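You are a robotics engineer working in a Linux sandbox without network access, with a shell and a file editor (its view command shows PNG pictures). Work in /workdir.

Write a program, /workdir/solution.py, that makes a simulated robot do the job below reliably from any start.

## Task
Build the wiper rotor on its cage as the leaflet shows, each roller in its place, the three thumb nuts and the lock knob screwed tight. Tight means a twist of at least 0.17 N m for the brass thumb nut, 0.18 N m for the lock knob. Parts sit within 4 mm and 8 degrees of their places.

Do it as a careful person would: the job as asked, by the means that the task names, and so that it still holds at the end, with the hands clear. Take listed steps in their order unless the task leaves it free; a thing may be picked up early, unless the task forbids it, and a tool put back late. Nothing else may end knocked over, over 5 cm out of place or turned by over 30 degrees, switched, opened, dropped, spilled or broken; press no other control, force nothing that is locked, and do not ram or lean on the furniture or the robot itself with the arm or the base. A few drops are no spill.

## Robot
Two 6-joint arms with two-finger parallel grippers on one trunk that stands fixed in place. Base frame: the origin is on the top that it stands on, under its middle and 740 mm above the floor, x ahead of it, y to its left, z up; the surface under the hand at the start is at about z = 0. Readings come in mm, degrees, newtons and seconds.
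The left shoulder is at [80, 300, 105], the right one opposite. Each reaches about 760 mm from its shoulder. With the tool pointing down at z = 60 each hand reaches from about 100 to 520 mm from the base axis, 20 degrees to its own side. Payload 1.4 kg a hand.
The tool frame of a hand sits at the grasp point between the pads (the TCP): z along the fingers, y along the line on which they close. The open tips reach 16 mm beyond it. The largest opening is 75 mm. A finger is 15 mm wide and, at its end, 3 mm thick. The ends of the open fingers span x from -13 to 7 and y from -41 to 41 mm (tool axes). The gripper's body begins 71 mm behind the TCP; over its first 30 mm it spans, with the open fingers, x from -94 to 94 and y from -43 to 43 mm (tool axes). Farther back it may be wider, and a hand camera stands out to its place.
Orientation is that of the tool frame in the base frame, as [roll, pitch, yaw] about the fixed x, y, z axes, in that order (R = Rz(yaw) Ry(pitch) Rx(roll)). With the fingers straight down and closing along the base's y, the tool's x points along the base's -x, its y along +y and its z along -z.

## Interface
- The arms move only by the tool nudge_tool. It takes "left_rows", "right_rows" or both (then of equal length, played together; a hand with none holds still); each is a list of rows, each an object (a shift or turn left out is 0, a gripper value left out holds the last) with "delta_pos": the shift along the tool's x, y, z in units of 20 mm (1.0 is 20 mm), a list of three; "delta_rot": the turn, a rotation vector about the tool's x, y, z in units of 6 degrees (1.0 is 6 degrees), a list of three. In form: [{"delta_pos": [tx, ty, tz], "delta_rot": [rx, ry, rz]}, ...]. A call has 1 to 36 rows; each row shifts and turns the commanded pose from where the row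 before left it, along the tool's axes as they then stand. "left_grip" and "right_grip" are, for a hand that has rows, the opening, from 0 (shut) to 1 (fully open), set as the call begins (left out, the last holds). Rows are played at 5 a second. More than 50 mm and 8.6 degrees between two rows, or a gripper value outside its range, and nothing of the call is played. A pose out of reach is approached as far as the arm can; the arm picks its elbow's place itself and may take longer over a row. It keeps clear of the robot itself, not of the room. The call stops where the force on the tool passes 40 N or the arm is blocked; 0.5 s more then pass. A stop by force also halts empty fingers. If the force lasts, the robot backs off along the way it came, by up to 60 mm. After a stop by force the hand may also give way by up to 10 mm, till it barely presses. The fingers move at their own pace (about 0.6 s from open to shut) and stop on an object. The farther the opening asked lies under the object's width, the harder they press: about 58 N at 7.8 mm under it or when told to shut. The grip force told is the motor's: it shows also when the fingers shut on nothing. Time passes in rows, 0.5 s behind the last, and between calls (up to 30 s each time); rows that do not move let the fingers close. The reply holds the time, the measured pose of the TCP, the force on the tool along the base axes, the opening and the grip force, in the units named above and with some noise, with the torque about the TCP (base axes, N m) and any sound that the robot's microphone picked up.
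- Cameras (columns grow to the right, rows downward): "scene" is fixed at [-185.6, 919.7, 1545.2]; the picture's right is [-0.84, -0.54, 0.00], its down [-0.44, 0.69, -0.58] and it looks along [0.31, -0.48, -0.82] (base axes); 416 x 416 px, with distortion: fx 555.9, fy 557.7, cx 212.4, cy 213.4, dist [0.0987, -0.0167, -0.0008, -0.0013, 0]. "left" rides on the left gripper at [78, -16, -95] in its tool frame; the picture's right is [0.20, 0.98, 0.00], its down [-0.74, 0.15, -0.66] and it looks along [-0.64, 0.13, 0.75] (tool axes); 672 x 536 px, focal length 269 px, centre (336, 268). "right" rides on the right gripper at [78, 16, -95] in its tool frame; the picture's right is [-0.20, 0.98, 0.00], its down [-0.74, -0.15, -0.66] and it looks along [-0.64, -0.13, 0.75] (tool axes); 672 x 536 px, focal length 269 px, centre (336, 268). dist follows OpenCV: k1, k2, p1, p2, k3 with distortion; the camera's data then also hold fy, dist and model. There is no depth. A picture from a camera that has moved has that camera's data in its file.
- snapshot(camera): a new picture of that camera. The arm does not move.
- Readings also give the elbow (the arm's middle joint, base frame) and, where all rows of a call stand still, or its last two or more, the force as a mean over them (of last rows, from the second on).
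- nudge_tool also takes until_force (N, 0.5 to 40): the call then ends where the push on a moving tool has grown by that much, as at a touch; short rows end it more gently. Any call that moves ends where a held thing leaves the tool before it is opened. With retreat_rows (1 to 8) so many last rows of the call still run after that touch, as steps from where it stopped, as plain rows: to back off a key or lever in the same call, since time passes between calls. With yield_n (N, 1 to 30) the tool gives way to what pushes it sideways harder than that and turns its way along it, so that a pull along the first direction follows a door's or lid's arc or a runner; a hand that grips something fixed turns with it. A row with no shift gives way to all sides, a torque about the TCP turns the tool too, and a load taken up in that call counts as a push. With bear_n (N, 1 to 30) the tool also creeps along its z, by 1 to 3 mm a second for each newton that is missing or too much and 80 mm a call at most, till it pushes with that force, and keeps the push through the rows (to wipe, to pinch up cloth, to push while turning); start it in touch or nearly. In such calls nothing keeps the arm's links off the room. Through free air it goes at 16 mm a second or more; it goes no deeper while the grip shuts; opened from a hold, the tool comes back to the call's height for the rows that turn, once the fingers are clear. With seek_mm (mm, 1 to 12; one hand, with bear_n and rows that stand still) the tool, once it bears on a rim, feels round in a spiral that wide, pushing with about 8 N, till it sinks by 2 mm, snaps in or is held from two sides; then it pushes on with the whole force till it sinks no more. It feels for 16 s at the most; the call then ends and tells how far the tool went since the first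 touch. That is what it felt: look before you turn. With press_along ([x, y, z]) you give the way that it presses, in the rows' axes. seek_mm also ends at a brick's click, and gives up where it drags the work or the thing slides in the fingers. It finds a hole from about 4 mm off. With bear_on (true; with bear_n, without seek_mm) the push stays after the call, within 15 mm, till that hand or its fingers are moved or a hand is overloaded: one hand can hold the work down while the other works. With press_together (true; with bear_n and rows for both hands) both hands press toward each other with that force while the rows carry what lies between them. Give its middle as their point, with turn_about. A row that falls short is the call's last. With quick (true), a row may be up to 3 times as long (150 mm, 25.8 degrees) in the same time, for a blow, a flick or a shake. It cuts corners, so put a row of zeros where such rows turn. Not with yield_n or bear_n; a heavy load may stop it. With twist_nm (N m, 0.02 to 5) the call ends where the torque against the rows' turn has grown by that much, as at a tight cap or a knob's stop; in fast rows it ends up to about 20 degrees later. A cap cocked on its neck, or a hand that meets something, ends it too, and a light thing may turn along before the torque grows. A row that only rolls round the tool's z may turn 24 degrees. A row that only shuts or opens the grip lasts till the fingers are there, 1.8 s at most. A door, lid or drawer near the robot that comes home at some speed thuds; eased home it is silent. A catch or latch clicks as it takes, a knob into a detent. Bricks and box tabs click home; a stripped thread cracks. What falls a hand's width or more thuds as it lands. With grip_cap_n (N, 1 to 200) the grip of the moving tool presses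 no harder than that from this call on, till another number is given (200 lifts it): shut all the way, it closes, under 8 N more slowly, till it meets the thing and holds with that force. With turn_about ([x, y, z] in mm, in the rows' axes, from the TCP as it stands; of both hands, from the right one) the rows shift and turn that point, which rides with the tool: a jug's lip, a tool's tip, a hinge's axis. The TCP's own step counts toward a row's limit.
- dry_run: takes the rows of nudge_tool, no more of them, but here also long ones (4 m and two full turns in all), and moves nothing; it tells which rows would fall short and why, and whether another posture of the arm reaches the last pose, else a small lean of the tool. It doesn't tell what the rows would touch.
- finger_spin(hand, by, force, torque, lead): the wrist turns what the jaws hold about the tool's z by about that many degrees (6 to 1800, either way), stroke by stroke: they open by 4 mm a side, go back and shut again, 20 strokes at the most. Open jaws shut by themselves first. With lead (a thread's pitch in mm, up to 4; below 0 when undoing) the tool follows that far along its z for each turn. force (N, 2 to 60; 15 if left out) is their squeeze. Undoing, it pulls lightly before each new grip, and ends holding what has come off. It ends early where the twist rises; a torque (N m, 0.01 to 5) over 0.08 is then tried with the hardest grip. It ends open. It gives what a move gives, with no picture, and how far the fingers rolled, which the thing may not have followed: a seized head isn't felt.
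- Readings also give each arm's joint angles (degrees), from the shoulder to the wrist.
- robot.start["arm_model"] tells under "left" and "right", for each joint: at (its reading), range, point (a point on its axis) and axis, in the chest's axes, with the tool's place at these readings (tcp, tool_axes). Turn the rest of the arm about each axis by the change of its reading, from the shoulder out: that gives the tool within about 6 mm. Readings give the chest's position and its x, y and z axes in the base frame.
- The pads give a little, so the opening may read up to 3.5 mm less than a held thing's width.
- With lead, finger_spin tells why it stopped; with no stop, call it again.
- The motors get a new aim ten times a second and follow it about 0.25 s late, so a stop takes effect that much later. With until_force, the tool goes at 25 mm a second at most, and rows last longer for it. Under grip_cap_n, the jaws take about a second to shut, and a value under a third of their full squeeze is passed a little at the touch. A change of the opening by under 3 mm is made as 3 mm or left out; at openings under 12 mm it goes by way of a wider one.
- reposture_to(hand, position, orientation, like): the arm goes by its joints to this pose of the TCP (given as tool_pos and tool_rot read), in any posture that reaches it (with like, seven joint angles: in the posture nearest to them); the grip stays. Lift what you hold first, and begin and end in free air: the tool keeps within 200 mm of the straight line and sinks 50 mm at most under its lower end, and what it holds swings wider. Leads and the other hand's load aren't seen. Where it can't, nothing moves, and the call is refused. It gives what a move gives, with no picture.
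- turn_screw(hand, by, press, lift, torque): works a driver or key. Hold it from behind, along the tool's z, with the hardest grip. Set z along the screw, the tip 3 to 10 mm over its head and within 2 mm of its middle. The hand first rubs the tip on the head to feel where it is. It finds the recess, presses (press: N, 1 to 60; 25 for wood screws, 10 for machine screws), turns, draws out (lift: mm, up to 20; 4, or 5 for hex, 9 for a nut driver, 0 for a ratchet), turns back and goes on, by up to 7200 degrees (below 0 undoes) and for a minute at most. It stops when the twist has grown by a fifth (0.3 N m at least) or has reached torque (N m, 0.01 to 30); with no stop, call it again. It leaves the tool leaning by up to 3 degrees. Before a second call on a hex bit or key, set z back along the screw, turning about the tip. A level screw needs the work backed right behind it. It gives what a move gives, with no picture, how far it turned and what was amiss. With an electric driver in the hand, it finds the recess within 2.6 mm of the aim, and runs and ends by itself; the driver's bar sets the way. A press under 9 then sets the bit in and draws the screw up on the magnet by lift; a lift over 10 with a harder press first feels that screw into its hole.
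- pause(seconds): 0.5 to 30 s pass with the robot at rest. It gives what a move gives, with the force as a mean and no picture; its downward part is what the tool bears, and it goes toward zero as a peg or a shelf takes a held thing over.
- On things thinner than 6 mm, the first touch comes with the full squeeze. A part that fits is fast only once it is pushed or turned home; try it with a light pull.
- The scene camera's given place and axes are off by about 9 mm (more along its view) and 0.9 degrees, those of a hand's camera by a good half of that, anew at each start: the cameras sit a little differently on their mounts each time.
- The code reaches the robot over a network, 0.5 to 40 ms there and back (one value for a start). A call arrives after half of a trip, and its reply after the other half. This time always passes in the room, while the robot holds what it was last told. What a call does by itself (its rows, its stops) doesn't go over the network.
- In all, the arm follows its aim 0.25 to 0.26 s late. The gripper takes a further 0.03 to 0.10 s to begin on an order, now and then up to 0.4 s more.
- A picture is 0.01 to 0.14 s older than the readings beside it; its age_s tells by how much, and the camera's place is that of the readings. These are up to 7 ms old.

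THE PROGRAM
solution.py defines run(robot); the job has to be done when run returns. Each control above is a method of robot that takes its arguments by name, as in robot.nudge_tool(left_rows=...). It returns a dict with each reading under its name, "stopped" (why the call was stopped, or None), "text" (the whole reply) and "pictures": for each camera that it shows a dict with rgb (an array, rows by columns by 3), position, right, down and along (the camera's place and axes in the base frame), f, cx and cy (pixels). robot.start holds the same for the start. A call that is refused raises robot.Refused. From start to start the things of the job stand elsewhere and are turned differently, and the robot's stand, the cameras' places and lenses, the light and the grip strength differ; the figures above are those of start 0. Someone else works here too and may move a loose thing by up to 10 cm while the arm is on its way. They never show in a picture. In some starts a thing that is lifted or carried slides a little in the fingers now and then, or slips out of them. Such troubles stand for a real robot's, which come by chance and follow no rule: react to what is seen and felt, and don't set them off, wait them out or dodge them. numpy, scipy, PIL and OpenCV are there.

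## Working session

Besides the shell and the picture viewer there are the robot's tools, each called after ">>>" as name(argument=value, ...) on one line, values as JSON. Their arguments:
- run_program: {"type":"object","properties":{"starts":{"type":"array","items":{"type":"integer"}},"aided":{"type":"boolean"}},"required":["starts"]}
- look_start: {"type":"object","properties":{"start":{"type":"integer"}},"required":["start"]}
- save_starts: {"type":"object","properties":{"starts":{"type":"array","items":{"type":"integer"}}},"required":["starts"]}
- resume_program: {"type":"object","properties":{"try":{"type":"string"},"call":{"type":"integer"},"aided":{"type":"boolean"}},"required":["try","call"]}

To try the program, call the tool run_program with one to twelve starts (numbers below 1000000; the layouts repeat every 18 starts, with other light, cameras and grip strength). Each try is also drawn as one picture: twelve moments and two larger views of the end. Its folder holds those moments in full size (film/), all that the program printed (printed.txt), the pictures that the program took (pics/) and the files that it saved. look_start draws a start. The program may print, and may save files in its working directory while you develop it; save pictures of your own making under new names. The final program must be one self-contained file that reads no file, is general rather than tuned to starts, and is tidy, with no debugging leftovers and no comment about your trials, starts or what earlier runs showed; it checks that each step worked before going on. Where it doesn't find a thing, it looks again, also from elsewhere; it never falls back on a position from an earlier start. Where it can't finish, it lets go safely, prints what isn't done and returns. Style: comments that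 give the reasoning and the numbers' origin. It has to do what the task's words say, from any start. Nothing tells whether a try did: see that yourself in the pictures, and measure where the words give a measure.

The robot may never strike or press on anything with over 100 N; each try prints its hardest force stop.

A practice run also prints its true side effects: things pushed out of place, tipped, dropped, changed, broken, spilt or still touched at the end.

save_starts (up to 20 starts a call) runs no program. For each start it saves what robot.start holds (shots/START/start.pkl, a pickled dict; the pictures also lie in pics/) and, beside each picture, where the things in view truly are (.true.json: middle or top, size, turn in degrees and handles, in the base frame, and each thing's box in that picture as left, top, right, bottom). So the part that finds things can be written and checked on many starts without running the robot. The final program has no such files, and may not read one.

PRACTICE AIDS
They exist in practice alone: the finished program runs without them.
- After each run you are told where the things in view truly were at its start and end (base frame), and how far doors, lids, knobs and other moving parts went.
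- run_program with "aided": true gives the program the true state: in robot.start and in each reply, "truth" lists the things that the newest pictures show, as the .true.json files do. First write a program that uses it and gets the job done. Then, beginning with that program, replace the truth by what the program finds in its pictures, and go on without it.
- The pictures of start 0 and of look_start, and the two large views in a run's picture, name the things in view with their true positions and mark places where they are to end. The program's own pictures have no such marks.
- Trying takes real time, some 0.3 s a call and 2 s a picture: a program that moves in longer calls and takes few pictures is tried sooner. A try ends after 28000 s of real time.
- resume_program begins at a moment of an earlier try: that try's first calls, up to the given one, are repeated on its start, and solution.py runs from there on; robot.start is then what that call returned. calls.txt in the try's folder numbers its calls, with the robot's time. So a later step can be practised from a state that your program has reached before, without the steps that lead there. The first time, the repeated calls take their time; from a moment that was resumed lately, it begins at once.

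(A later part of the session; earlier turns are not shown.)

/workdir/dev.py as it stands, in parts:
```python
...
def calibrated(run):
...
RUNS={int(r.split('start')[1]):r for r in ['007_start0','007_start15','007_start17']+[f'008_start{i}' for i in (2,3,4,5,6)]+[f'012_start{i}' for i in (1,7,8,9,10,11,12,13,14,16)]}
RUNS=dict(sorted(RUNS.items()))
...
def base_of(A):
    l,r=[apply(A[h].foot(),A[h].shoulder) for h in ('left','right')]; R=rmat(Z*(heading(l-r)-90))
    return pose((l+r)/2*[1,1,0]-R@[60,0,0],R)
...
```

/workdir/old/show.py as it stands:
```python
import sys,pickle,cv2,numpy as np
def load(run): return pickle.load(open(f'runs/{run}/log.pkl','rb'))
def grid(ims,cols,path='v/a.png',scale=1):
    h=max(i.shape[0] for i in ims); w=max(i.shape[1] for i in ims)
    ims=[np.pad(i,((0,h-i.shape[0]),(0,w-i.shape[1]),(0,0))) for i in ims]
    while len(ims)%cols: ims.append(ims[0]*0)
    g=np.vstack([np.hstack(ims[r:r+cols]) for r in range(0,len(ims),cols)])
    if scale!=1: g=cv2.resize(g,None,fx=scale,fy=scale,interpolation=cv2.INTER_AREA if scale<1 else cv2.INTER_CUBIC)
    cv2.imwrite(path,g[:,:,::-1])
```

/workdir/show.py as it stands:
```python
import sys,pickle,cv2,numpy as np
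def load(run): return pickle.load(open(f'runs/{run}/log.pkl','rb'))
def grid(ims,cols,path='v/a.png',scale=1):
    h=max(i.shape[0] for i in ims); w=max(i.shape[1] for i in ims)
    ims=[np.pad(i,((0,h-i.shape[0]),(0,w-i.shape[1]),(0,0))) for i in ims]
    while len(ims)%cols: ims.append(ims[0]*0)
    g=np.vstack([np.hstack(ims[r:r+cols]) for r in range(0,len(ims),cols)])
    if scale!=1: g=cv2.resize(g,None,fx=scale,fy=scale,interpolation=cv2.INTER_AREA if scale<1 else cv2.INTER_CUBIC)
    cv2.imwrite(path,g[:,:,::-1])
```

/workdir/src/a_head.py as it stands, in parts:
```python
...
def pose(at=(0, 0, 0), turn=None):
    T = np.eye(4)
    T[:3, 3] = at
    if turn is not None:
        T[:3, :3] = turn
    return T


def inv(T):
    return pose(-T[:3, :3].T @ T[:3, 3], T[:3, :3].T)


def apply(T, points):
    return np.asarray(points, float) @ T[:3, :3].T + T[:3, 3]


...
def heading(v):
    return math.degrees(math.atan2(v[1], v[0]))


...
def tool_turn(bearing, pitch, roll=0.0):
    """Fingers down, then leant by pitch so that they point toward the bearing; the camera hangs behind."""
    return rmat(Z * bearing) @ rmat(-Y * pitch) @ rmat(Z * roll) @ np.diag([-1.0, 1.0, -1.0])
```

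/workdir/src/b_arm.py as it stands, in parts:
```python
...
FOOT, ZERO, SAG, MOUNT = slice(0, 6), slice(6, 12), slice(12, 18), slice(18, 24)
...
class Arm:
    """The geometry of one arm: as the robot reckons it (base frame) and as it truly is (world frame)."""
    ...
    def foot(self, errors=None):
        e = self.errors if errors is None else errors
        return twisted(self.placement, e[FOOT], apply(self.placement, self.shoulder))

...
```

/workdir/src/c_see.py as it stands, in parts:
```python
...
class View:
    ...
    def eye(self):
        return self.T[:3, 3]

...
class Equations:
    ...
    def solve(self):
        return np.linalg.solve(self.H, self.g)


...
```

```bash
cd /workdir && cat src/g_survey.py src/h_find.py
```

```text
# ---------------------------------------------------------------- the first look round

# The camera looks straight down from about 420 mm; the first joint then sweeps it over the table.
SURVEY_POSTURE = np.array([0.0, -3, 82, 86, 50, 90])
SURVEY_SWINGS = np.arange(-125, 44, 28)
PARKED = np.array([-60.0, -5, 80, 85, 90, 0])


def raise_hand(hand):
    """Straight up from the start, where the fingers may hang between the rods; the tool leans as reach demands."""
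    T = hand.goal
    hand.line(pose([T[0, 3], T[1, 3], 240], tool_turn(0, 22)))


def first_obstacles(hand, other):
    """Before the table is known, all of it counts as high as the rods, and its far side as a wall (the leaflet)."""
    x, y = np.mgrid[-200:700:12, -900:900:12].reshape(2, -1)
    lid = np.c_[x, y, np.full(x.size, ROD_TOP)][np.hypot(x - 60, abs(y) - 300) > 190]
    y, z = np.mgrid[-900:900:12, 180:400:12].reshape(2, -1)
    wall = np.c_[np.full(y.size, 600), y, z]
    # The first joints' zero errors of a few degrees turn each arm's idea of the base frame, so the trunk counts thicker.
    others = [TRUNK * [1.8, 1.8, 1], apply(inv(other.arm.foot()), arm_points(other.arm, other.q, other.gap))]
    return Obstacles([apply(hand.arm.foot(), points) for points in [lid, wall] + others])


# The robot's own fixed parts in the base frame, with the room that it keeps free round them: the trunk (a pole
# on a round foot) and the two plates that the arms stand on.
TRUNK = surface(Thing("trunk", Shape([drum(56, 0, 45), drum(42, 45, 70), drum(30, 70, 700)]), np.eye(4)), 8)
FOOT_PLATE = np.mgrid[24:97:6, 198:403:6, 2:21:18].reshape(3, -1).T


def arm_points(arm, q, gap):
    """Points all over an arm and its hand, in the world."""
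    middles, radii = limb_balls(arm, q)
    skin = unit(box((-1, 0, 1), (-1, 0, 1), (-1, 0, 1)))
    corners = np.vstack(gripper_outline(gap) + [apply(arm.told_mount, CAMERA_BOX)])
    gripper = ((corners[:, None] + corners[None, ::3]) / 2).reshape(-1, 3)
    return np.vstack([(middles[:, None] + radii[:, None, None] * skin).reshape(-1, 3), apply(arm.tool(q), gripper)])


def go_and_look(hand, q, obstacles, opening=None):
    hand.travel(q, obstacles, opening)
    return hand.look()


def jig_postures(hand, obstacles, count):
    """Postures from which the jig shows above the fingers, as unlike each other as can be, in a short round."""
    chance = np.random.default_rng(1)
    middle, found = apply(inv(hand.arm.foot()), Z * 10), []
    for q in chance.uniform([-30, -25, 40, 25, 45, -105], [66, 50, 130, 85, 135, 105], (30000, 6)):
        jig = apply(inv(hand.arm.read_pose(q) @ hand.arm.told_mount), middle)
        if (150 < jig[2] and np.linalg.norm(jig) < 400 and abs(jig[0]) < 0.7 * jig[2] and -0.65 < jig[1] / jig[2] < -0.2
                and obstacles.clearance(hand.arm, q, 75) > 35):
            found.append(q)
        if len(found) == 80:
            break
    chosen = [hand.q]
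    for _ in range(min(count, len(found))):
        chosen.append(max(found, key=lambda q: min(span(q, c) for c in chosen)))
    postures = [chosen.pop(0)]
    while chosen:
        postures.append(chosen.pop(int(np.argmin([span(postures[-1], q) for q in chosen]))))
    return postures[1:]


def place_arm(arm, views):
    """Puts the arm roughly into the jig's frame, by the dots in the views."""
    sightings = [(view, dots) for view in views for dots in [find_dots(view)] if dots]
    if not sightings:
        raise Failed("the jig's coloured dots are not to be seen")
    places = np.array([T[:2, 3] for _, (_, T) in sightings])
    apart = np.linalg.norm(places[:, None] - places, axis=2)
    best = np.minimum(apart, 80).sum(axis=1).argmin()
    T = sightings[best][1][1]
    arm.placement = inv(pose([T[0, 3], T[1, 3], 0], T[:3, :3])) @ arm.placement
    calibrate_on_dots(arm, [(view, pixels) for (view, (pixels, _)), far in zip(sightings, apart[best]) if far < 80])
    for view in views:
        view.update()


def look_round(hand, other):
    """Surveys the table with shut fingers, which hide least, then calibrates the arm on close views of the jig."""
    views, obstacles = [], first_obstacles(hand, other)
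    for swings in (SURVEY_SWINGS, SURVEY_SWINGS[:1:-1] - 14):
        views += [go_and_look(hand, SURVEY_POSTURE + [swing, 0, 0, 0, 0, 0], obstacles, 0) for swing in swings]
        if any(map(find_dots, views)):
            break
    place_arm(hand.arm, views)
    obstacles = first_obstacles(hand, other)
    close = [go_and_look(hand, q, obstacles, 75) for q in jig_postures(hand, obstacles, 8) if hand.route(q, obstacles)]
    views += close
    hand.travel(PARKED, obstacles)
    place_arm(hand.arm, views)
    calibrate_on_edges(hand.arm, views, [], PLATE, [], (6, 5, 4, 3))
    calibrate_on_edges(hand.arm, views, close, JIG, [], (4, 3, 3, 2, 2))
    return views


# ---------------------------------------------------------------- finding things on the table


class Patch:
    """A grid of cells over a piece of the table."""

    CELL = 3.0

    def __init__(self, low, high):
        self.x, self.y = np.mgrid[low[0]:high[0]:self.CELL, low[1]:high[1]:self.CELL]

    def from_above(self, view, image, z):
        """What an image of the view holds where each cell shows at the height z; 0 outside it."""
        lens = np.array([[view.f, 0, view.centre[0]], [0, view.f, view.centre[1]], [0, 0, 1]])
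        back = inv(view.T)
        H = lens @ np.c_[back[:3, 1] * self.CELL, back[:3, 0] * self.CELL, apply(back, [self.x[0, 0], self.y[0, 0], z])]
        depth = H[2, 0] * np.arange(self.x.shape[1]) + H[2, 1] * np.arange(self.x.shape[0])[:, None] + H[2, 2]
        return cv2.warpPerspective(image, H, self.x.shape[::-1], flags=cv2.INTER_NEAREST | cv2.WARP_INVERSE_MAP) * (depth > 30)

    def count(self, views, colour, z):
        """For each cell, how many views see it at the height z, and how many of them see the colour there."""
        marks = np.array([self.from_above(view, view.open * (1 + view.coloured(colour)), z) for view in views])
        return (marks > 0).sum(axis=0), (marks == 2).sum(axis=0)

    def near(self, at, radius):
        return np.hypot(self.x - at[0], self.y - at[1]) < radius

    def within(self, T, x, y):
        """The cells in a rectangle of the frame T."""
        local = apply(inv(T), np.dstack([self.x, self.y, 0 * self.x]))
        return (local[..., 0] > x[0]) & (local[..., 0] < x[1]) & (local[..., 1] > y[0]) & (local[..., 1] < y[1])

    def relief(self, views):
        """How high things may stand on each cell: wherever a picture shows the mat, its line of sight is empty."""
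        levels = np.array([4, 11, 18, 27, 37, 50, 65, 85, 110, 140, 175, 210, 250, 290])
        seen, empty = np.swapaxes([self.count(views, "mat", z) for z in levels], 0, 1)
        # Shiny parts mirror the mat now and then, so of many pictures a few may disagree.
        return np.r_[0, levels[1:], 330][np.cumprod(empty <= seen // 8, axis=0).sum(axis=0)]

    def points(self, height):
        """Points on the tops and the walls of a map of heights."""
        height = ndimage.maximum_filter(height, 2)[::2, ::2]
        x, y, lowest = self.x[::2, ::2], self.y[::2, ::2], ndimage.minimum_filter(height, 3)
        points = [np.c_[x[height > 0], y[height > 0], height[height > 0]]]
        for z in range(3, 330, 7):
            wall = (lowest < z) & (z < height)
            points.append(np.c_[x[wall], y[wall], np.full(wall.sum(), z)])
        return np.vstack(points)

    def spots(self, votes, patterns, count):
        """The best places for any of the patterns (parts at the origin): votes on its face, and none just round it."""
        size = int((patterns[0].kind.size + 8) / self.CELL)
        cells = np.mgrid[-size:size + 1, -size:size + 1].reshape(2, -1).T * self.CELL
        scores = []
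        for pattern in patterns:
            face = on_face(pattern, cells).reshape(2 * size + 1, -1)
            away = ndimage.distance_transform_edt(~ndimage.binary_fill_holes(face), self.CELL)
            halo = (away > 3.5) & (away < 9.5)
            scores.append(cv2.filter2D(votes, -1, face / face.sum() - 0.7 * halo / halo.sum()))
        score, which = np.max(scores, axis=0), np.argmax(scores, axis=0)
        peaks = np.argwhere((score == ndimage.maximum_filter(score, 7)) & (score > 0.2))
        best = sorted(map(tuple, peaks), key=lambda cell: -score[cell])[:count]
        return [shifted(patterns[which[cell]].T, [self.x[cell], self.y[cell], 0]) for cell in best]


def face_level(part):
    """The height of the face that shows a part's colour best: flanks mirror the mat, faces that look up do not."""
    return apply(part.T, Z * part.kind.face)[2]


def on_face(part, places):
    return part.shape.contains(apply(inv(part.T), np.c_[places, np.full(len(places), face_level(part) - 0.5)]))


def colour_share(part, views):
    """How much of a part's face has its colour in the views."""
    size = part.kind.size
    places = part.at[:2] + np.mgrid[-size:size:2, -size:size:2].reshape(2, -1).T
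    places = places[on_face(part, places)]
    points = np.c_[places, np.full(len(places), face_level(part))]
    shares = [view.coloured(part.kind.colour)[pixel][clear].mean()
              for view in views for pixel, clear in [view.locate(points)] if clear.any()]
    return float(np.median(shares)) if shares else 0.0


def good_views(thing, views, count=5):
    """The views that show most of a thing, from near by."""
    points = surface(thing, 9)
    shares = [view.locate(points)[1].mean() for view in views]
    ranked = sorted(zip(shares, views), key=lambda pair: np.linalg.norm(pair[1].eye - thing.at) / (pair[0] + 0.01) ** 3)
    return [view for share, view in ranked if share > 0.6][:count]


ON_TABLE = np.array([8, 8, 0.01, 0.01, 0.01, 20])  # how far off a first guess of a standing part may be
ANYHOW = np.array([8, 8, 8, 10, 10, 20])


def choose_pose(part, poses, views, others):
    """Gives a part that one of the poses at which most of its edges show."""
    part.T = max(poses, key=lambda T: sum(Match(view, part.kind.at(T), 3, others).agreement(1.5) for view in views))


def examine(kind, T, views, others):
    """Fits a part of this kind, from a rough pose, to the views.  Returns how well it fits (0 to 1) and the part."""
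    part = kind.at(T)
    views = good_views(part, views)
    if not views:
        return 0.0, part
    # The ring often leans on its stand; all else stands level.
    spread = ANYHOW if kind is RING else ON_TABLE
    around = [T] + [shifted(T, polar(radius, bearing + 30 * radius)) for radius in (3, 6) for bearing in range(0, 360, 60)]
    choose_pose(part, around, views[:3], others)
    fit(part, views, spread, (10, 8, 6, 5, 4, 3) if kind is RING else (4, 3, 3), others)
    if kind in (RING, COUPLING):
        choose_pose(part, [part.T @ pose(turn=rmat(Z * by)) for by in range(0, kind.period, 5)], views[:3], others)
    share, _ = fit(part, views, spread, (3, 2, 2), others)
    return share * (0.4 + 0.6 * colour_share(part, views)), part


def candidates(kind, views, patch, others):
    """Parts of a kind that may stand on the patch, each with its score."""
    turns = range(0, 120, 10) if kind is SPIDER else [0]
    patterns = [kind.at(pose(Z * 7 * (kind is RING), rmat(Z * turn))) for turn in turns]
    seen, hits = patch.count(views, kind.colour, face_level(patterns[0]))
    votes = hits / np.maximum(seen, min(2, len(views)))
    return [examine(kind, T, views, others) for T in patch.spots(votes, patterns, kind.count + 4)]


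def overlap(a, b):
    return np.linalg.norm((a.at - b.at)[:2]) < 0.6 * (min(a.kind.radius, 28) + min(b.kind.radius, 28))


def find_parts(wanted, views, patch, known):
    """Finds as many as it can of the wanted parts (a list of kinds); the best fit wins where two lie at one place."""
    scored = [pair for kind in KINDS if kind in wanted for pair in candidates(kind, views, patch, [JIG] + known)]
    found = []
    for score, part in sorted(scored, key=lambda pair: -pair[0]):
        missing = wanted.count(part.kind) > sum(other.kind is part.kind for other in found)
        if score > 0.55 and missing and not any(overlap(part, other) for other in found + known):
            part.score = score
            found.append(part)
    return found
```

```bash
cd /workdir && cat src/i_plan.py; echo ------; cat dev.py; echo ------; cat hooks.py fake.py exp.py build.py t1.py; ls runs start0 start0/pics; ls v | head -80
```

```text
# ---------------------------------------------------------------- the steps, and the ways to do them


class Step:
    """A part's place ("seat") and the height of the tip of the rod or stud that it has to go over."""

    def __init__(self, kind, where, seat, entry):
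        self.kind, self.seat, self.entry = kind, seat, entry
        self.name = f"the {kind.name} {where}"

    def at_height(self, z, turn=0.0):
        return shifted(self.seat, Z * (z - self.seat[2, 3])) @ pose(turn=rmat(Z * turn))


# The leaflet's pictures 2, 3, 5 and 6: each rod's rollers from the bottom up.  The ring (picture 4) lies halfway.
ROLLERS = {"red": (LONG, SHORT, MEDIUM, MEDIUM), "green": (MEDIUM, MEDIUM, SHORT, LONG), "yellow": (SHORT, LONG, LONG, SHORT)}


def cage_steps():
    """The leaflet's pictures 2 to 8."""
    steps, tops = [], dict.fromkeys(RODS, CAGE_TOP)
    for layer in range(4):
        if layer == 2:
            steps.append(Step(RING, "on the rods", pose(Z * tops["red"]), ROD_TOP))
            tops = {rod: z + RING.height for rod, z in tops.items()}
        for rod, kinds in ROLLERS.items():
            steps.append(Step(kinds[layer], f"in layer {layer + 1} of the {rod} rod", pose(RODS[rod] + Z * tops[rod]), ROD_TOP))
            tops[rod] += kinds[layer].height
    steps.append(Step(SPIDER, "on the rods", pose(Z * ROD_SHOULDER), ROD_TOP))
    return steps + [Step(NUT, f"on the {rod} rod", pose(at + Z * (ROD_SHOULDER + 6)), ROD_TOP) for rod, at in RODS.items()]


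def shaft_steps(spider):
    """The leaflet's pictures 9 to 11, given the spider's pose."""
    return [Step(kind, "on the shaft", spider @ pose(Z * z), spider[2, 3] + SPIDER.height)
            for kind, z in ((DISC, 28.2), (COUPLING, 41.6), (KNOB, 61.8))]


def base_frame(hands):
    """Where the robot's base truly lies in the world, by the two shoulders."""
    left, right = (apply(hand.arm.foot(), hand.arm.shoulder) for hand in hands)
    turn = rmat(Z * (heading(left - right) - 90))
    return pose((left + right) / 2 * [1, 1, 0] - turn @ [60, 0, 0], turn)


def fixed_points(views, patch, base, parts):
    """Points on everything that stays where it is: the robot, the jig, the ring's stand, the leaflet and the like."""
    height = patch.relief(views)
    known = patch.within(np.eye(4), (-92, 86), (-97, 97)) | patch.near(base[:3, 3], 75)
    known |= patch.within(base, (8, 112), (185, 415)) | patch.within(base, (8, 112), (-415, -185))
    for part in parts:
        known |= patch.near(part.at, part.kind.radius + 10)
    height[~ndimage.binary_opening((height > 0) & ~known, np.ones((3, 3)))] = 0
    # Where no mat shows behind a thing, the relief is as high as can be.  Only the leaflet, at the far side, is tall.
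    height = np.where(patch.within(base, (480, 900), (-900, 900)), height, np.minimum(height, 60))
    # The ring's stand is a white rectangle with rails 12 mm high; the ring hides some of it.
    seen, hits = patch.count(views, "white", 8)
    white = ndimage.binary_opening((hits > 0.6 * seen) & ~patch.within(np.eye(4), (-85, 80), (-90, 90)), np.ones((2, 2)))
    for part in parts:
        if part.kind is not RING:
            white &= ~patch.near(part.at, part.kind.radius + 5)
    labels, _ = ndimage.label(ndimage.binary_dilation(white | (patch.count(views, "tan", 15)[1] > 0.5 * seen), iterations=2))
    for number, cells in enumerate(ndimage.find_objects(labels), 1):
        own = white & (labels == number)
        if own.sum() > 30 and max(labels[cells].shape) * patch.CELL < 220:
            height[ndimage.binary_dilation(labels == number, iterations=3)] = 0
            height[ndimage.find_objects(own.astype(int))[0]] = 12
    plate = np.mgrid[-80:76:5, -85:86:5, 3:11:7].reshape(3, -1).T
    return [patch.points(height), plate, surface(JIG, 4), apply(base, np.vstack([TRUNK, FOOT_PLATE, FOOT_PLATE * [1, -1, 1]]))]


def turns_of(kind):
    """The turns about its axis after which a part is as good as before."""
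    return range(0, 360, kind.period or 15)


def grips_on(kind, pitch):
    """The poses of the tool, in a part's frame, in which it can hold that part with the fingers leant by pitch."""
    if kind is RING:
        # Across its wall, between two holes, so that the fingers go down between the rods.
        spots = [(polar(40, b + aside), b + aside + way) for b in (60, 180, 300) for aside in (0, -18, 18) for way in (90, -90)]
    else:
        # The coupling is drawn round but is 24 mm across one way and 28 the other, in step with its hexagon.
        spots = [(np.zeros(3), b) for b in range(0, 360, 60 if kind is COUPLING else 15)]
    for at, bearing in spots:
        turn = tool_turn(bearing, pitch)
        # The pads end in a wedge.  The part's axis goes through its lowest part, so that they hold as much as can be.
        x, y, _ = at - turn @ [1.5 + 0.08 * pitch, 0, 16]
        yield pose([x, y, kind.reach - min(turn[2] @ [7, 0, 16], turn[2] @ [-4, 0, 16])], turn)


def opening_for(kind):
    return kind.width + 13


def hover_for(kind):
    """How far above its grip the hand waits and looks: with the fingertips clear of the part's top."""
    return max(35, kind.height - kind.reach + 12)


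def comfort(q):
    """Less near a joint's limit, with a straight elbow or with a wrist that is bent far aside."""
    return min(room(q), 10) / 2 - max(55 - q[2], 0) / 4 - abs(q[4] - 90) / 12


def rate_column(arm, T, heights, gap, obstacles, least=3.0):
    """How good it is to move the tool straight up and down through these heights above T; None if it can't be done."""
    postures = []
    for height in heights:
        postures.append(arm.solve(shifted(T, Z * height)))
        if postures[-1] is None:
            return None
    clear = 20.0
    for q in postures:
        clear = min(clear, obstacles.from_arm(arm, q, gap))
        if clear < least:
            return None
    return min(map(comfort, postures)) - 40 / clear


def pick_options(hand, part, pitch, obstacles):
    """The grips with which a hand can take a part, each with its rating."""
    hover = hover_for(part.kind)
    rated = [(rate_column(hand.arm, part.T @ grip, (0, hover / 2, hover), opening_for(part.kind), obstacles), grip)
             for grip in grips_on(part.kind, pitch)]
    return [(rating, grip) for rating, grip in rated if rating is not None]


ABOVE = 24.0  # a part comes in so far above the tip that it has to go over


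def place_option(hand, grip, step, obstacles):
    """The best turn of the part for this step, with its rating, or None."""
    depth = min(step.entry - step.seat[2, 3], 25)
    rated = [(rate_column(hand.arm, step.at_height(step.entry, turn) @ grip, (ABOVE, 0, -depth), step.kind.width + 6, obstacles), turn)
             for turn in turns_of(step.kind)]
    return max([pair for pair in rated if pair[0] is not None], default=None)


------
# loads the program's sources into the caller's namespace, with helpers for offline work
import glob,pickle,sys,os,time
for _f in sorted(glob.glob('/workdir/src/*.py')): exec(compile(open(_f).read(),_f,'exec'))
from show import load,grid
from scipy.spatial.transform import Rotation as Rot
np.set_printoptions(precision=2,suppress=True,linewidth=220)
def read_T(r,h): return pose(r[h+'_tool_pos'],Rot.from_euler('xyz',r[h+'_tool_rot'],degrees=True).as_matrix())
def cam_T(pic): return pose(pic['position'],np.array([pic['right'],pic['down'],pic['along']]).T)
def old_views(run,h,tags):
    L=[l for l in load(run) if l['cam']==h]
    A=Arm(1 if h=='left' else -1,inv(read_T(L[0]['r'],h))@cam_T(L[0]['pic']))
    return A,{t:[View(A,A.read_joints(read_T(l['r'],h)),l['r'][h+'_finger_gap'],l['pic']) for l in L if l['tag']==t] for t in tags}
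def paint(view,things,k=2,masked=True,gamma=.8,mask=False):
    im=cv2.resize((255*(view.rgb/255)**gamma).astype(np.uint8),None,fx=k,fy=k,interpolation=cv2.INTER_CUBIC)
    if mask:
        cs=cv2.findContours(cv2.resize(view.open,None,fx=k,fy=k),cv2.RETR_LIST,cv2.CHAIN_APPROX_NONE)[0]; cv2.drawContours(im,cs,-1,(0,255,255),1)
    for t in things:
        for p in Match(view,t,2,things,masked).pixels: cv2.circle(im,tuple(np.round((p+.5)*k-.5).astype(int).tolist()),1,(255,0,255),-1)
    return im
def runlog(run): return pickle.load(open(f'/workdir/runs/{run}/log.pkl','rb'))
def replay(run,tags=None,fresh=False):
    "views of a run, per hand, with arms as last logged (or uncalibrated)"
    L=runlog(run)['log']; arms={}; V={'left':[],'right':[]}
    for l in L:
        A=arms[l['h']]=Arm(1 if l['h']=='left' else -1,l['mount'])
        if not fresh: A.errors,A.placement=l['errors'].copy(),l['placement']
    for n,l in enumerate(L):
        if tags is None or l['tag'] in tags:
            v=View(arms[l['h']],l['q'],l['gap'],l['pic']); v.n=n; v.tag=l['tag']; v.truth=l['truth']; V[l['h']].append(v)
    return arms,V
def calibrated(run):
    f=f'/workdir/v/cal_{run}.pkl'; A,V=replay(run,('round',),fresh=True)
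    if os.path.exists(f):
        for h,(e,p,sl) in pickle.load(open(f,'rb')).items():
            A[h].errors,A[h].placement=e,p
            for v,s in zip(V[h],sl): v.update(s)
        return A,V
    for h in V:
        place_arm(A[h],V[h]); calibrate_on_edges(A[h],V[h],[],PLATE,[],(6,5,4,3)); calibrate_on_edges(A[h],V[h],[v for v in V[h] if v.gap>70],JIG,[],(4,3,3,2,2))
    pickle.dump({h:(A[h].errors,A[h].placement,[v.slack for v in V[h]]) for h in V},open(f,'wb'))
    return A,V
def truths(run):
    "every thing that the run's pictures showed, by first sighting"
    out=[]
    for l in runlog(run)['log']:
        for t in l['truth'] or []:
            if not any(t['name']==o['name'] and np.linalg.norm(np.subtract(t['centre'],o['centre']))<8 for o in out): out.append(t)
    return out
def embed(obj,path='/workdir/state.py'):
    import base64,zlib
    open(path,'w').write('import base64,zlib,pickle\nSTATE=pickle.loads(zlib.decompress(base64.b64decode("%s")))\n'%base64.b64encode(zlib.compress(pickle.dumps(obj))).decode())
def fit_model(fn,p,spread,T,views,free=(3,3,.2,.2,.2,5),reaches=(6,5,4,3,3,2,2,2)):
    "fits a parametric shape and its pose to several views"
    names=list(p); x=np.array([p[k] for k in names],float); x0=x.copy(); sp=np.array([spread.get(k,2) for k in names]); T0=T
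    mk=lambda x: fn(**dict(zip(names,x)))
    for reach in reaches:
        n=len(x); E=Equations(n+6+6*len(views)); E.expect(np.arange(n),x0-x,sp); E.expect(n+np.arange(6),between(T,T0),free)
        th=Thing('x',mk(x),T); alt=[mk(x+1e-4*e) for e in np.eye(n)]; ag=[]
        for i,v in enumerate(views):
            si=n+6+6*i+np.arange(6); E.expect(si,-v.slack,SLACK*1.5)
            m=Match(v,th,reach); eye=apply(inv(T),v.eye); o=th.shape.outline(eye)[:,:3]
            if not len(m.points): continue
            k=cKDTree(apply(T,o)).query(m.points)[1]
            J=np.array([((((a.outline(eye)[:,:3]-o)[k]/1e-4)@T[:3,:3].T)*m.gradient).sum(1) if len(a.outline(eye))==len(o) else 0*k for a in alt]).T
            E.add(np.r_[np.arange(n+6),si],np.c_[J,m.rows(T[:3,3]),-m.rows(v.eye)],m.offset,m.weights()*4); ag.append(round(m.agreement()/len(m.points),2))
        s=E.solve(); x=x+s[:n]; T=twisted(T,s[n:n+6])
        for i,v in enumerate(views): v.update(v.slack+s[n+6+6*i:n+12+6*i])
    print({k:round(float(a),2) for k,a in zip(names,x)},'at',T[:3,3],rvec(T),ag)
    return Thing('x',mk(x),T)
def crop(view,things,c,size,out=400,dots=True,gamma=.7,masked=True):
    p,d=view.project(np.asarray(c,float)); r=view.f*size/d; k=out/(2*r)
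    M=np.array([[k,0,out/2-k*p[0]],[0,k,out/2-k*p[1]]])
    im=cv2.warpAffine((255*(view.rgb/255)**gamma).astype(np.uint8),M,(out,out),flags=cv2.INTER_CUBIC)
    for t in things if dots else []:
        for q in Match(view,t,2,things,masked).pixels: cv2.circle(im,tuple(np.round((q-p)*k+out/2).astype(int).tolist()),1,(255,0,255),-1)
    return im
RUNS={int(r.split('start')[1]):r for r in ['007_start0','007_start15','007_start17']+[f'008_start{i}' for i in (2,3,4,5,6)]+[f'012_start{i}' for i in (1,7,8,9,10,11,12,13,14,16)]}
RUNS=dict(sorted(RUNS.items()))
def kind_of(name): return [k for k in KINDS if k.name in name][0] if any(k.name in name for k in KINDS) else None
def world_truth(run,A):
    "true parts in the world frame, by the mean of both arms' idea of the base"
    out=[]
    for t in truths(run):
        k=kind_of(t['name'])
        if k: out.append((k,apply(base_of(A),t['centre'])*[1,1,0],t))
    return out
def base_of(A):
    l,r=[apply(A[h].foot(),A[h].shoulder) for h in ('left','right')]; R=rmat(Z*(heading(l-r)-90))
    return pose((l+r)/2*[1,1,0]-R@[60,0,0],R)
def found_parts(s): return [[k for k in KINDS if k.name==n][0].at(T) for n,T in pickle.load(open(f'/workdir/v/parts{s}.pkl','rb'))]
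def mosaic(views,low,high,z=10,cell=1.):
    P=Patch.__new__(Patch); P.CELL=cell; P.__init__(low,high); acc=0; n=0
    for v in views:
        m=P.from_above(v,v.open,z)[...,None]*1./(np.sqrt((P.x-v.eye[0])**2+(P.y-v.eye[1])**2+v.eye[2]**2)[...,None]/300)**8
        acc=acc+m*np.dstack([P.from_above(v,np.ascontiguousarray(v.rgb[...,c]*MAT_COLOUR[c]/v.mat[c]),z) for c in range(3)]); n=n+m
    return np.clip(acc/(n+1e-9),0,255).astype(np.uint8)[::-1,::-1].copy()
class H:
    def __init__(s,name,arm): s.name=name; s.arm=arm; s.q=PARKED.copy(); s.gap=75
------
# ---- development only
import pickle
np.set_printoptions(precision=2,suppress=True,linewidth=220)
LOG=[]; TAG=['']; TRUTH={}
_look=Hand.look
def look(self):
    r=self.robot.snapshot(camera=self.name); pic=r['pictures'][self.name]
    v=View(self.arm,self.q,self.gap,pic)
    LOG.append(dict(h=self.name,q=self.q,gap=self.gap,tag=TAG[0],aim=self.aim.copy(),t=self.reply['t'],truth=r.get('truth'),errors=self.arm.errors.copy(),placement=self.arm.placement,mount=self.arm.told_mount,
        pic=dict(rgb=pic['rgb'],f=pic['f'],cx=pic['cx'],cy=pic['cy'])))
    v.n=len(LOG)-1
    return v
Hand.look=look
def save(**k): pickle.dump(dict(log=LOG,**k),open('log.pkl','wb'))
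import time,os
WALL={}
class Timed:
    def __init__(s,r): s.r=r; s.start=r.start; s.Refused=r.Refused; WALL['t0']=time.time(); s.n=0
    def fake(s):
        s.start=dict(s.start,pictures={h:dict(position=np.zeros(3),right=X,down=Y,along=Z) for h in ('left','right')}); return s
    def __getattr__(s,n):
        f=getattr(s.r,n)
        def g(**k):
            t=time.time(); o=f(**k); s.n+=1; WALL[n]=WALL.get(n,0)+time.time()-t; return o
        return g
def wall(): print('wall %.0f cpu %.0f'%(time.time()-WALL['t0'],time.process_time()),{k:round(v) for k,v in WALL.items() if k!='t0'})
# a kinematic stand-in for the robot that checks the rows' limits; pictures are replayed or blank
class Fake:
    def __init__(s,start):
        s.start=start; s.T={h:read_T(start,h) for h in ('left','right')}; s.gap={'left':75.,'right':75.}; s.t=0; s.n=0
    def reply(s):
        r=dict(stopped=None,text='',t=s.t)
        for h,T in s.T.items():
            r.update({h+'_tool_pos':T[:3,3].copy(),h+'_tool_rot':Rot.from_matrix(T[:3,:3]).as_euler('xyz',degrees=True),h+'_finger_gap':s.gap[h],h+'_contact_force':[0,0,0],h+'_ft_torque':[0,0,0]})
        return r
    def nudge_tool(s,**k):
        s.n+=1
        for h in s.T:
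            rows=k.get(h+'_rows',[]); assert len(rows)<=36
            for r in rows:
                p,w=np.array(r['delta_pos'])*20,np.array(r['delta_rot'])*6; assert np.linalg.norm(p)<=50 and np.linalg.norm(w)<=8.6,(p,w)
                s.T[h]=s.T[h]@pose(p,rmat(w)); s.t+=.2
            if h+'_grip' in k: s.gap[h]=75*k[h+'_grip']
        s.t+=.5
        return s.reply()
    def snapshot(s,camera): return s.start
def run(robot):
    robot=Timed(robot)
    L,R=Hand(robot,'left'),Hand(robot,'right')
    try:
        for h in (L,R): raise_hand(h)
        for h,o in ((L,R),(R,L)): h.travel(PARKED,first_obstacles(h,o))
        for h,o in ((L,R),(R,L)):
            TAG[0]='round'; V=look_round(h,o)
            print(h.name,len(V),'agree',np.percentile([Match(v,JIG,2).agreement()/max(1,len(Match(v,JIG,2).offset)) for v in V[7:]],[0,50]))
        TAG[0]='leaf'
        for h,o,pitch,z in [(h,o,p,z) for p,z in ((38,270),(45,260),(50,250)) for h,o in ((L,R),(R,L))]:
            q=h.arm.solve(pose([70,290,z],tool_turn(0,pitch)))
            if q is not None and first_obstacles(h,o).clearance(h.arm,q,75)>20: go_and_look(h,q,first_obstacles(h,o)); break
    finally: save(); wall()
import glob,sys
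s=''.join(open(f).read() for f in sorted(glob.glob('/workdir/src/*.py')))
s=s.rstrip()+'\n'
for f in sys.argv[1:]: s+='\n\n'+open(f).read()
compile(s,'solution.py','exec'); open('/workdir/solution.py','w').write(s); print(len(s.split('\n')),'lines')
exec(open('dev.py').read())
for s,at in ((0,(135,-309)),(8,(15,198)),(11,(100,-400)),(12,(-1,-210)),(12,(141,-332)),(14,(143,-321)),(15,(11,447))):
    run=RUNS[s]; A,V=calibrated(run); hands=[H(h,A[h]) for h in ('left','right')]; B=base_frame(hands); F=found_parts(s); fx=pickle.load(open(f'v/fixed{s}.pkl','rb'))
    p=min(F,key=lambda p:np.linalg.norm(apply(inv(B),p.at)[:2]-at)); print(s,p.kind.name,at)
    for h,o in (hands,hands[::-1]):
        ob=Obstacles(fx[:3]+[apply(B,TRUNK)]+[surface(x) for x in F if x is not p]); pl=Obstacles([apply(B,np.vstack([FOOT_PLATE,FOOT_PLATE*[1,-1,1]]))]); oa=Obstacles([arm_points(o.arm,PARKED,75)]); res=[]
        for pitch in range(-45,50,5):
            for i,g in enumerate(grips_on(p.kind,pitch)):
                qs=[h.arm.solve(shifted(p.T@g,Z*z)) for z in (0,35)]
                if any(q is None for q in qs): continue
                w=opening_for(p.kind)
                c=[min(from_own_arm(h.arm,q,w) for q in qs)]+[min(min(b.from_gripper(h.arm,h.arm.tool(q),w),b.from_limbs(h.arm,q)) for q in qs) for b in (ob,pl,oa)]
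                res.append((min(c),pitch,i*15,np.round(c),qs[0].round()))
        res.sort(key=lambda r:-r[0]); print('  ',h.name,len(res))
        for r in res[:2]: print('      ',*r[1:])
runs:
002_start0
003_start0
004_start0
004_start1
004_start2
004_start3
005_start0
005_start1
005_start2
006_start0
007_start0
007_start15
007_start17
008_start1
008_start2
008_start3
008_start4
008_start5
008_start6
008_start7
008_start8
009_start0
010_start0
011_start0
012_start1
012_start10
012_start11
012_start12
012_start13
012_start14
012_start16
012_start7
012_start8
012_start9

start0:
pics

start0/pics:
000_left.json
000_left.png
000_right.json
000_right.png
000_scene.json
000_scene.png
000_left.png
000_right.png
000_scene.png
003_left.png
005_left.png
008_left.png
010_left.png
012_left.png
014_left.png
017_left.png
020_right.png
022_right.png
025_right.png
027_right.png
D.pkl
a.png
b.png
c.png
c0left.pkl
c0right.pkl
c1left.pkl
c1right.pkl
c2left.pkl
c2right.pkl
cal0left.pkl
cal0right.pkl
cal1left.pkl
cal1right.pkl
cal2left.pkl
cal2right.pkl
cal_007_start0.pkl
cal_007_start15.pkl
cal_007_start17.pkl
cal_008_start2.pkl
cal_008_start3.pkl
cal_008_start4.pkl
cal_008_start5.pkl
cal_008_start6.pkl
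cal_012_start1.pkl
cal_012_start10.pkl
cal_012_start11.pkl
cal_012_start12.pkl
cal_012_start13.pkl
cal_012_start14.pkl
cal_012_start16.pkl
cal_012_start7.pkl
cal_012_start8.pkl
cal_012_start9.pkl
fixed0.pkl
fixed1.pkl
fixed10.pkl
fixed11.pkl
fixed12.pkl
fixed13.pkl
fixed14.pkl
fixed15.pkl
fixed16.pkl
fixed17.pkl
fixed2.pkl
fixed3.pkl
fixed4.pkl
fixed5.pkl
fixed6.pkl
fixed7.pkl
fixed8.pkl
fixed9.pkl
l11.png
l13.png
l17.png
l4.png
l6.png
l8.png
m0.png
m1.png
m10.png
m11.png
m12.png
m13.png
m14.png
m15.png
```

View /workdir/v/m0.png

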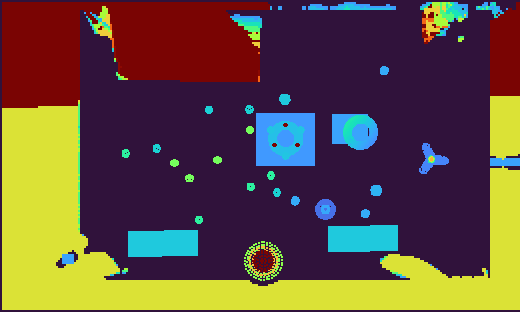

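View /workdir/start0/pics/000_scene.png

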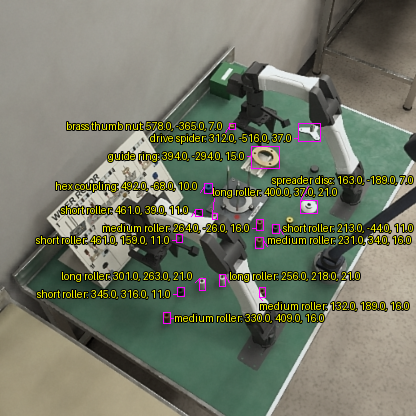

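```bash
cd /workdir && export OMP_NUM_THREADS=1 && cat > t1.py <<'EOF'
exec(open('dev.py').read())
A=Arm(1,np.eye(4)); A.errors[:]=0
for pitch in (0,5,10,15,20):
    print(pitch,[(r,max([z for z in range(0,400,2) if A.solve(pose([60+r,300,z],tool_turn(0,pitch)),0) is not None],default=None)) for r in (200,250,300,350,400,450,500)])
for s,run in RUNS.items():
    A,V=calibrated(run); B=base_of(A)
    print(s,[round(float(np.linalg.norm(apply(A[h].foot(),A[h].shoulder)[:2]))) for h in A], round(heading(inv(B)[:3,0])), A['left'].errors[ZERO][1:4].sum().round(1),A['right'].errors[ZERO][1:4].sum().round(1))
EOF
python3 t1.py; cat runs/012_start1/calls.txt | head -20; cat runs/012_start1/printed.txt | head
```

```text
0 [(200, 178), (250, 178), (300, 168), (350, 146), (400, 110), (450, 50), (500, None)]
5 [(200, 194), (250, 198), (300, 190), (350, 172), (400, 142), (450, 92), (500, None)]
10 [(200, 212), (250, 218), (300, 212), (350, 198), (400, 172), (450, 128), (500, 26)]
15 [(200, 230), (250, 238), (300, 236), (350, 224), (400, 200), (450, 162), (500, 80)]
20 [(200, 248), (250, 258), (300, 258), (350, 250), (400, 228), (450, 192), (500, 122)]
0 [486, 380] -1 0.2 4.0
1 [415, 452] 0 0.5 1.0
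2 [568, 346] 1 0.5 -1.4
3 [427, 453] -2 -3.9 0.6
4 [489, 392] 0 -0.3 0.2
5 [374, 527] -2 -3.7 2.7
6 [480, 404] 2 2.0 -4.3
7 [496, 314] -1 1.1 2.1
8 [387, 422] -1 -2.1 -0.1
9 [486, 402] 1 0.4 -3.1
10 [524, 353] 0 3.1 2.8
11 [572, 336] -2 -3.2 1.1
12 [508, 326] -1 -3.5 -1.0
13 [562, 340] 0 1.1 0.0
14 [445, 422] 1 2.3 -0.4
15 [309, 615] 1 3.0 0.1
16 [453, 349] 0 1.8 1.7
17 [652, 314] 0 1.3 1.2
1 3.0 s nudge_tool
2 5.7 s nudge_tool
3 9.7 s nudge_tool
4 13.7 s nudge_tool
5 19.9 s nudge_tool
6 19.9 s snapshot
7 23.1 s nudge_tool
8 23.1 s snapshot
9 26.3 s nudge_tool
10 26.3 s snapshot
11 29.5 s nudge_tool
12 29.5 s snapshot
13 32.7 s nudge_tool
14 32.7 s snapshot
15 35.9 s nudge_tool
16 35.9 s snapshot
17 39.1 s nudge_tool
18 39.1 s snapshot
19 50.6 s nudge_tool
20 50.6 s snapshot
left 15 agree [0.9  0.92]
right 15 agree [0.93 0.95]
wall 244 cpu 26 {'nudge_tool': 159, 'snapshot': 43}
```

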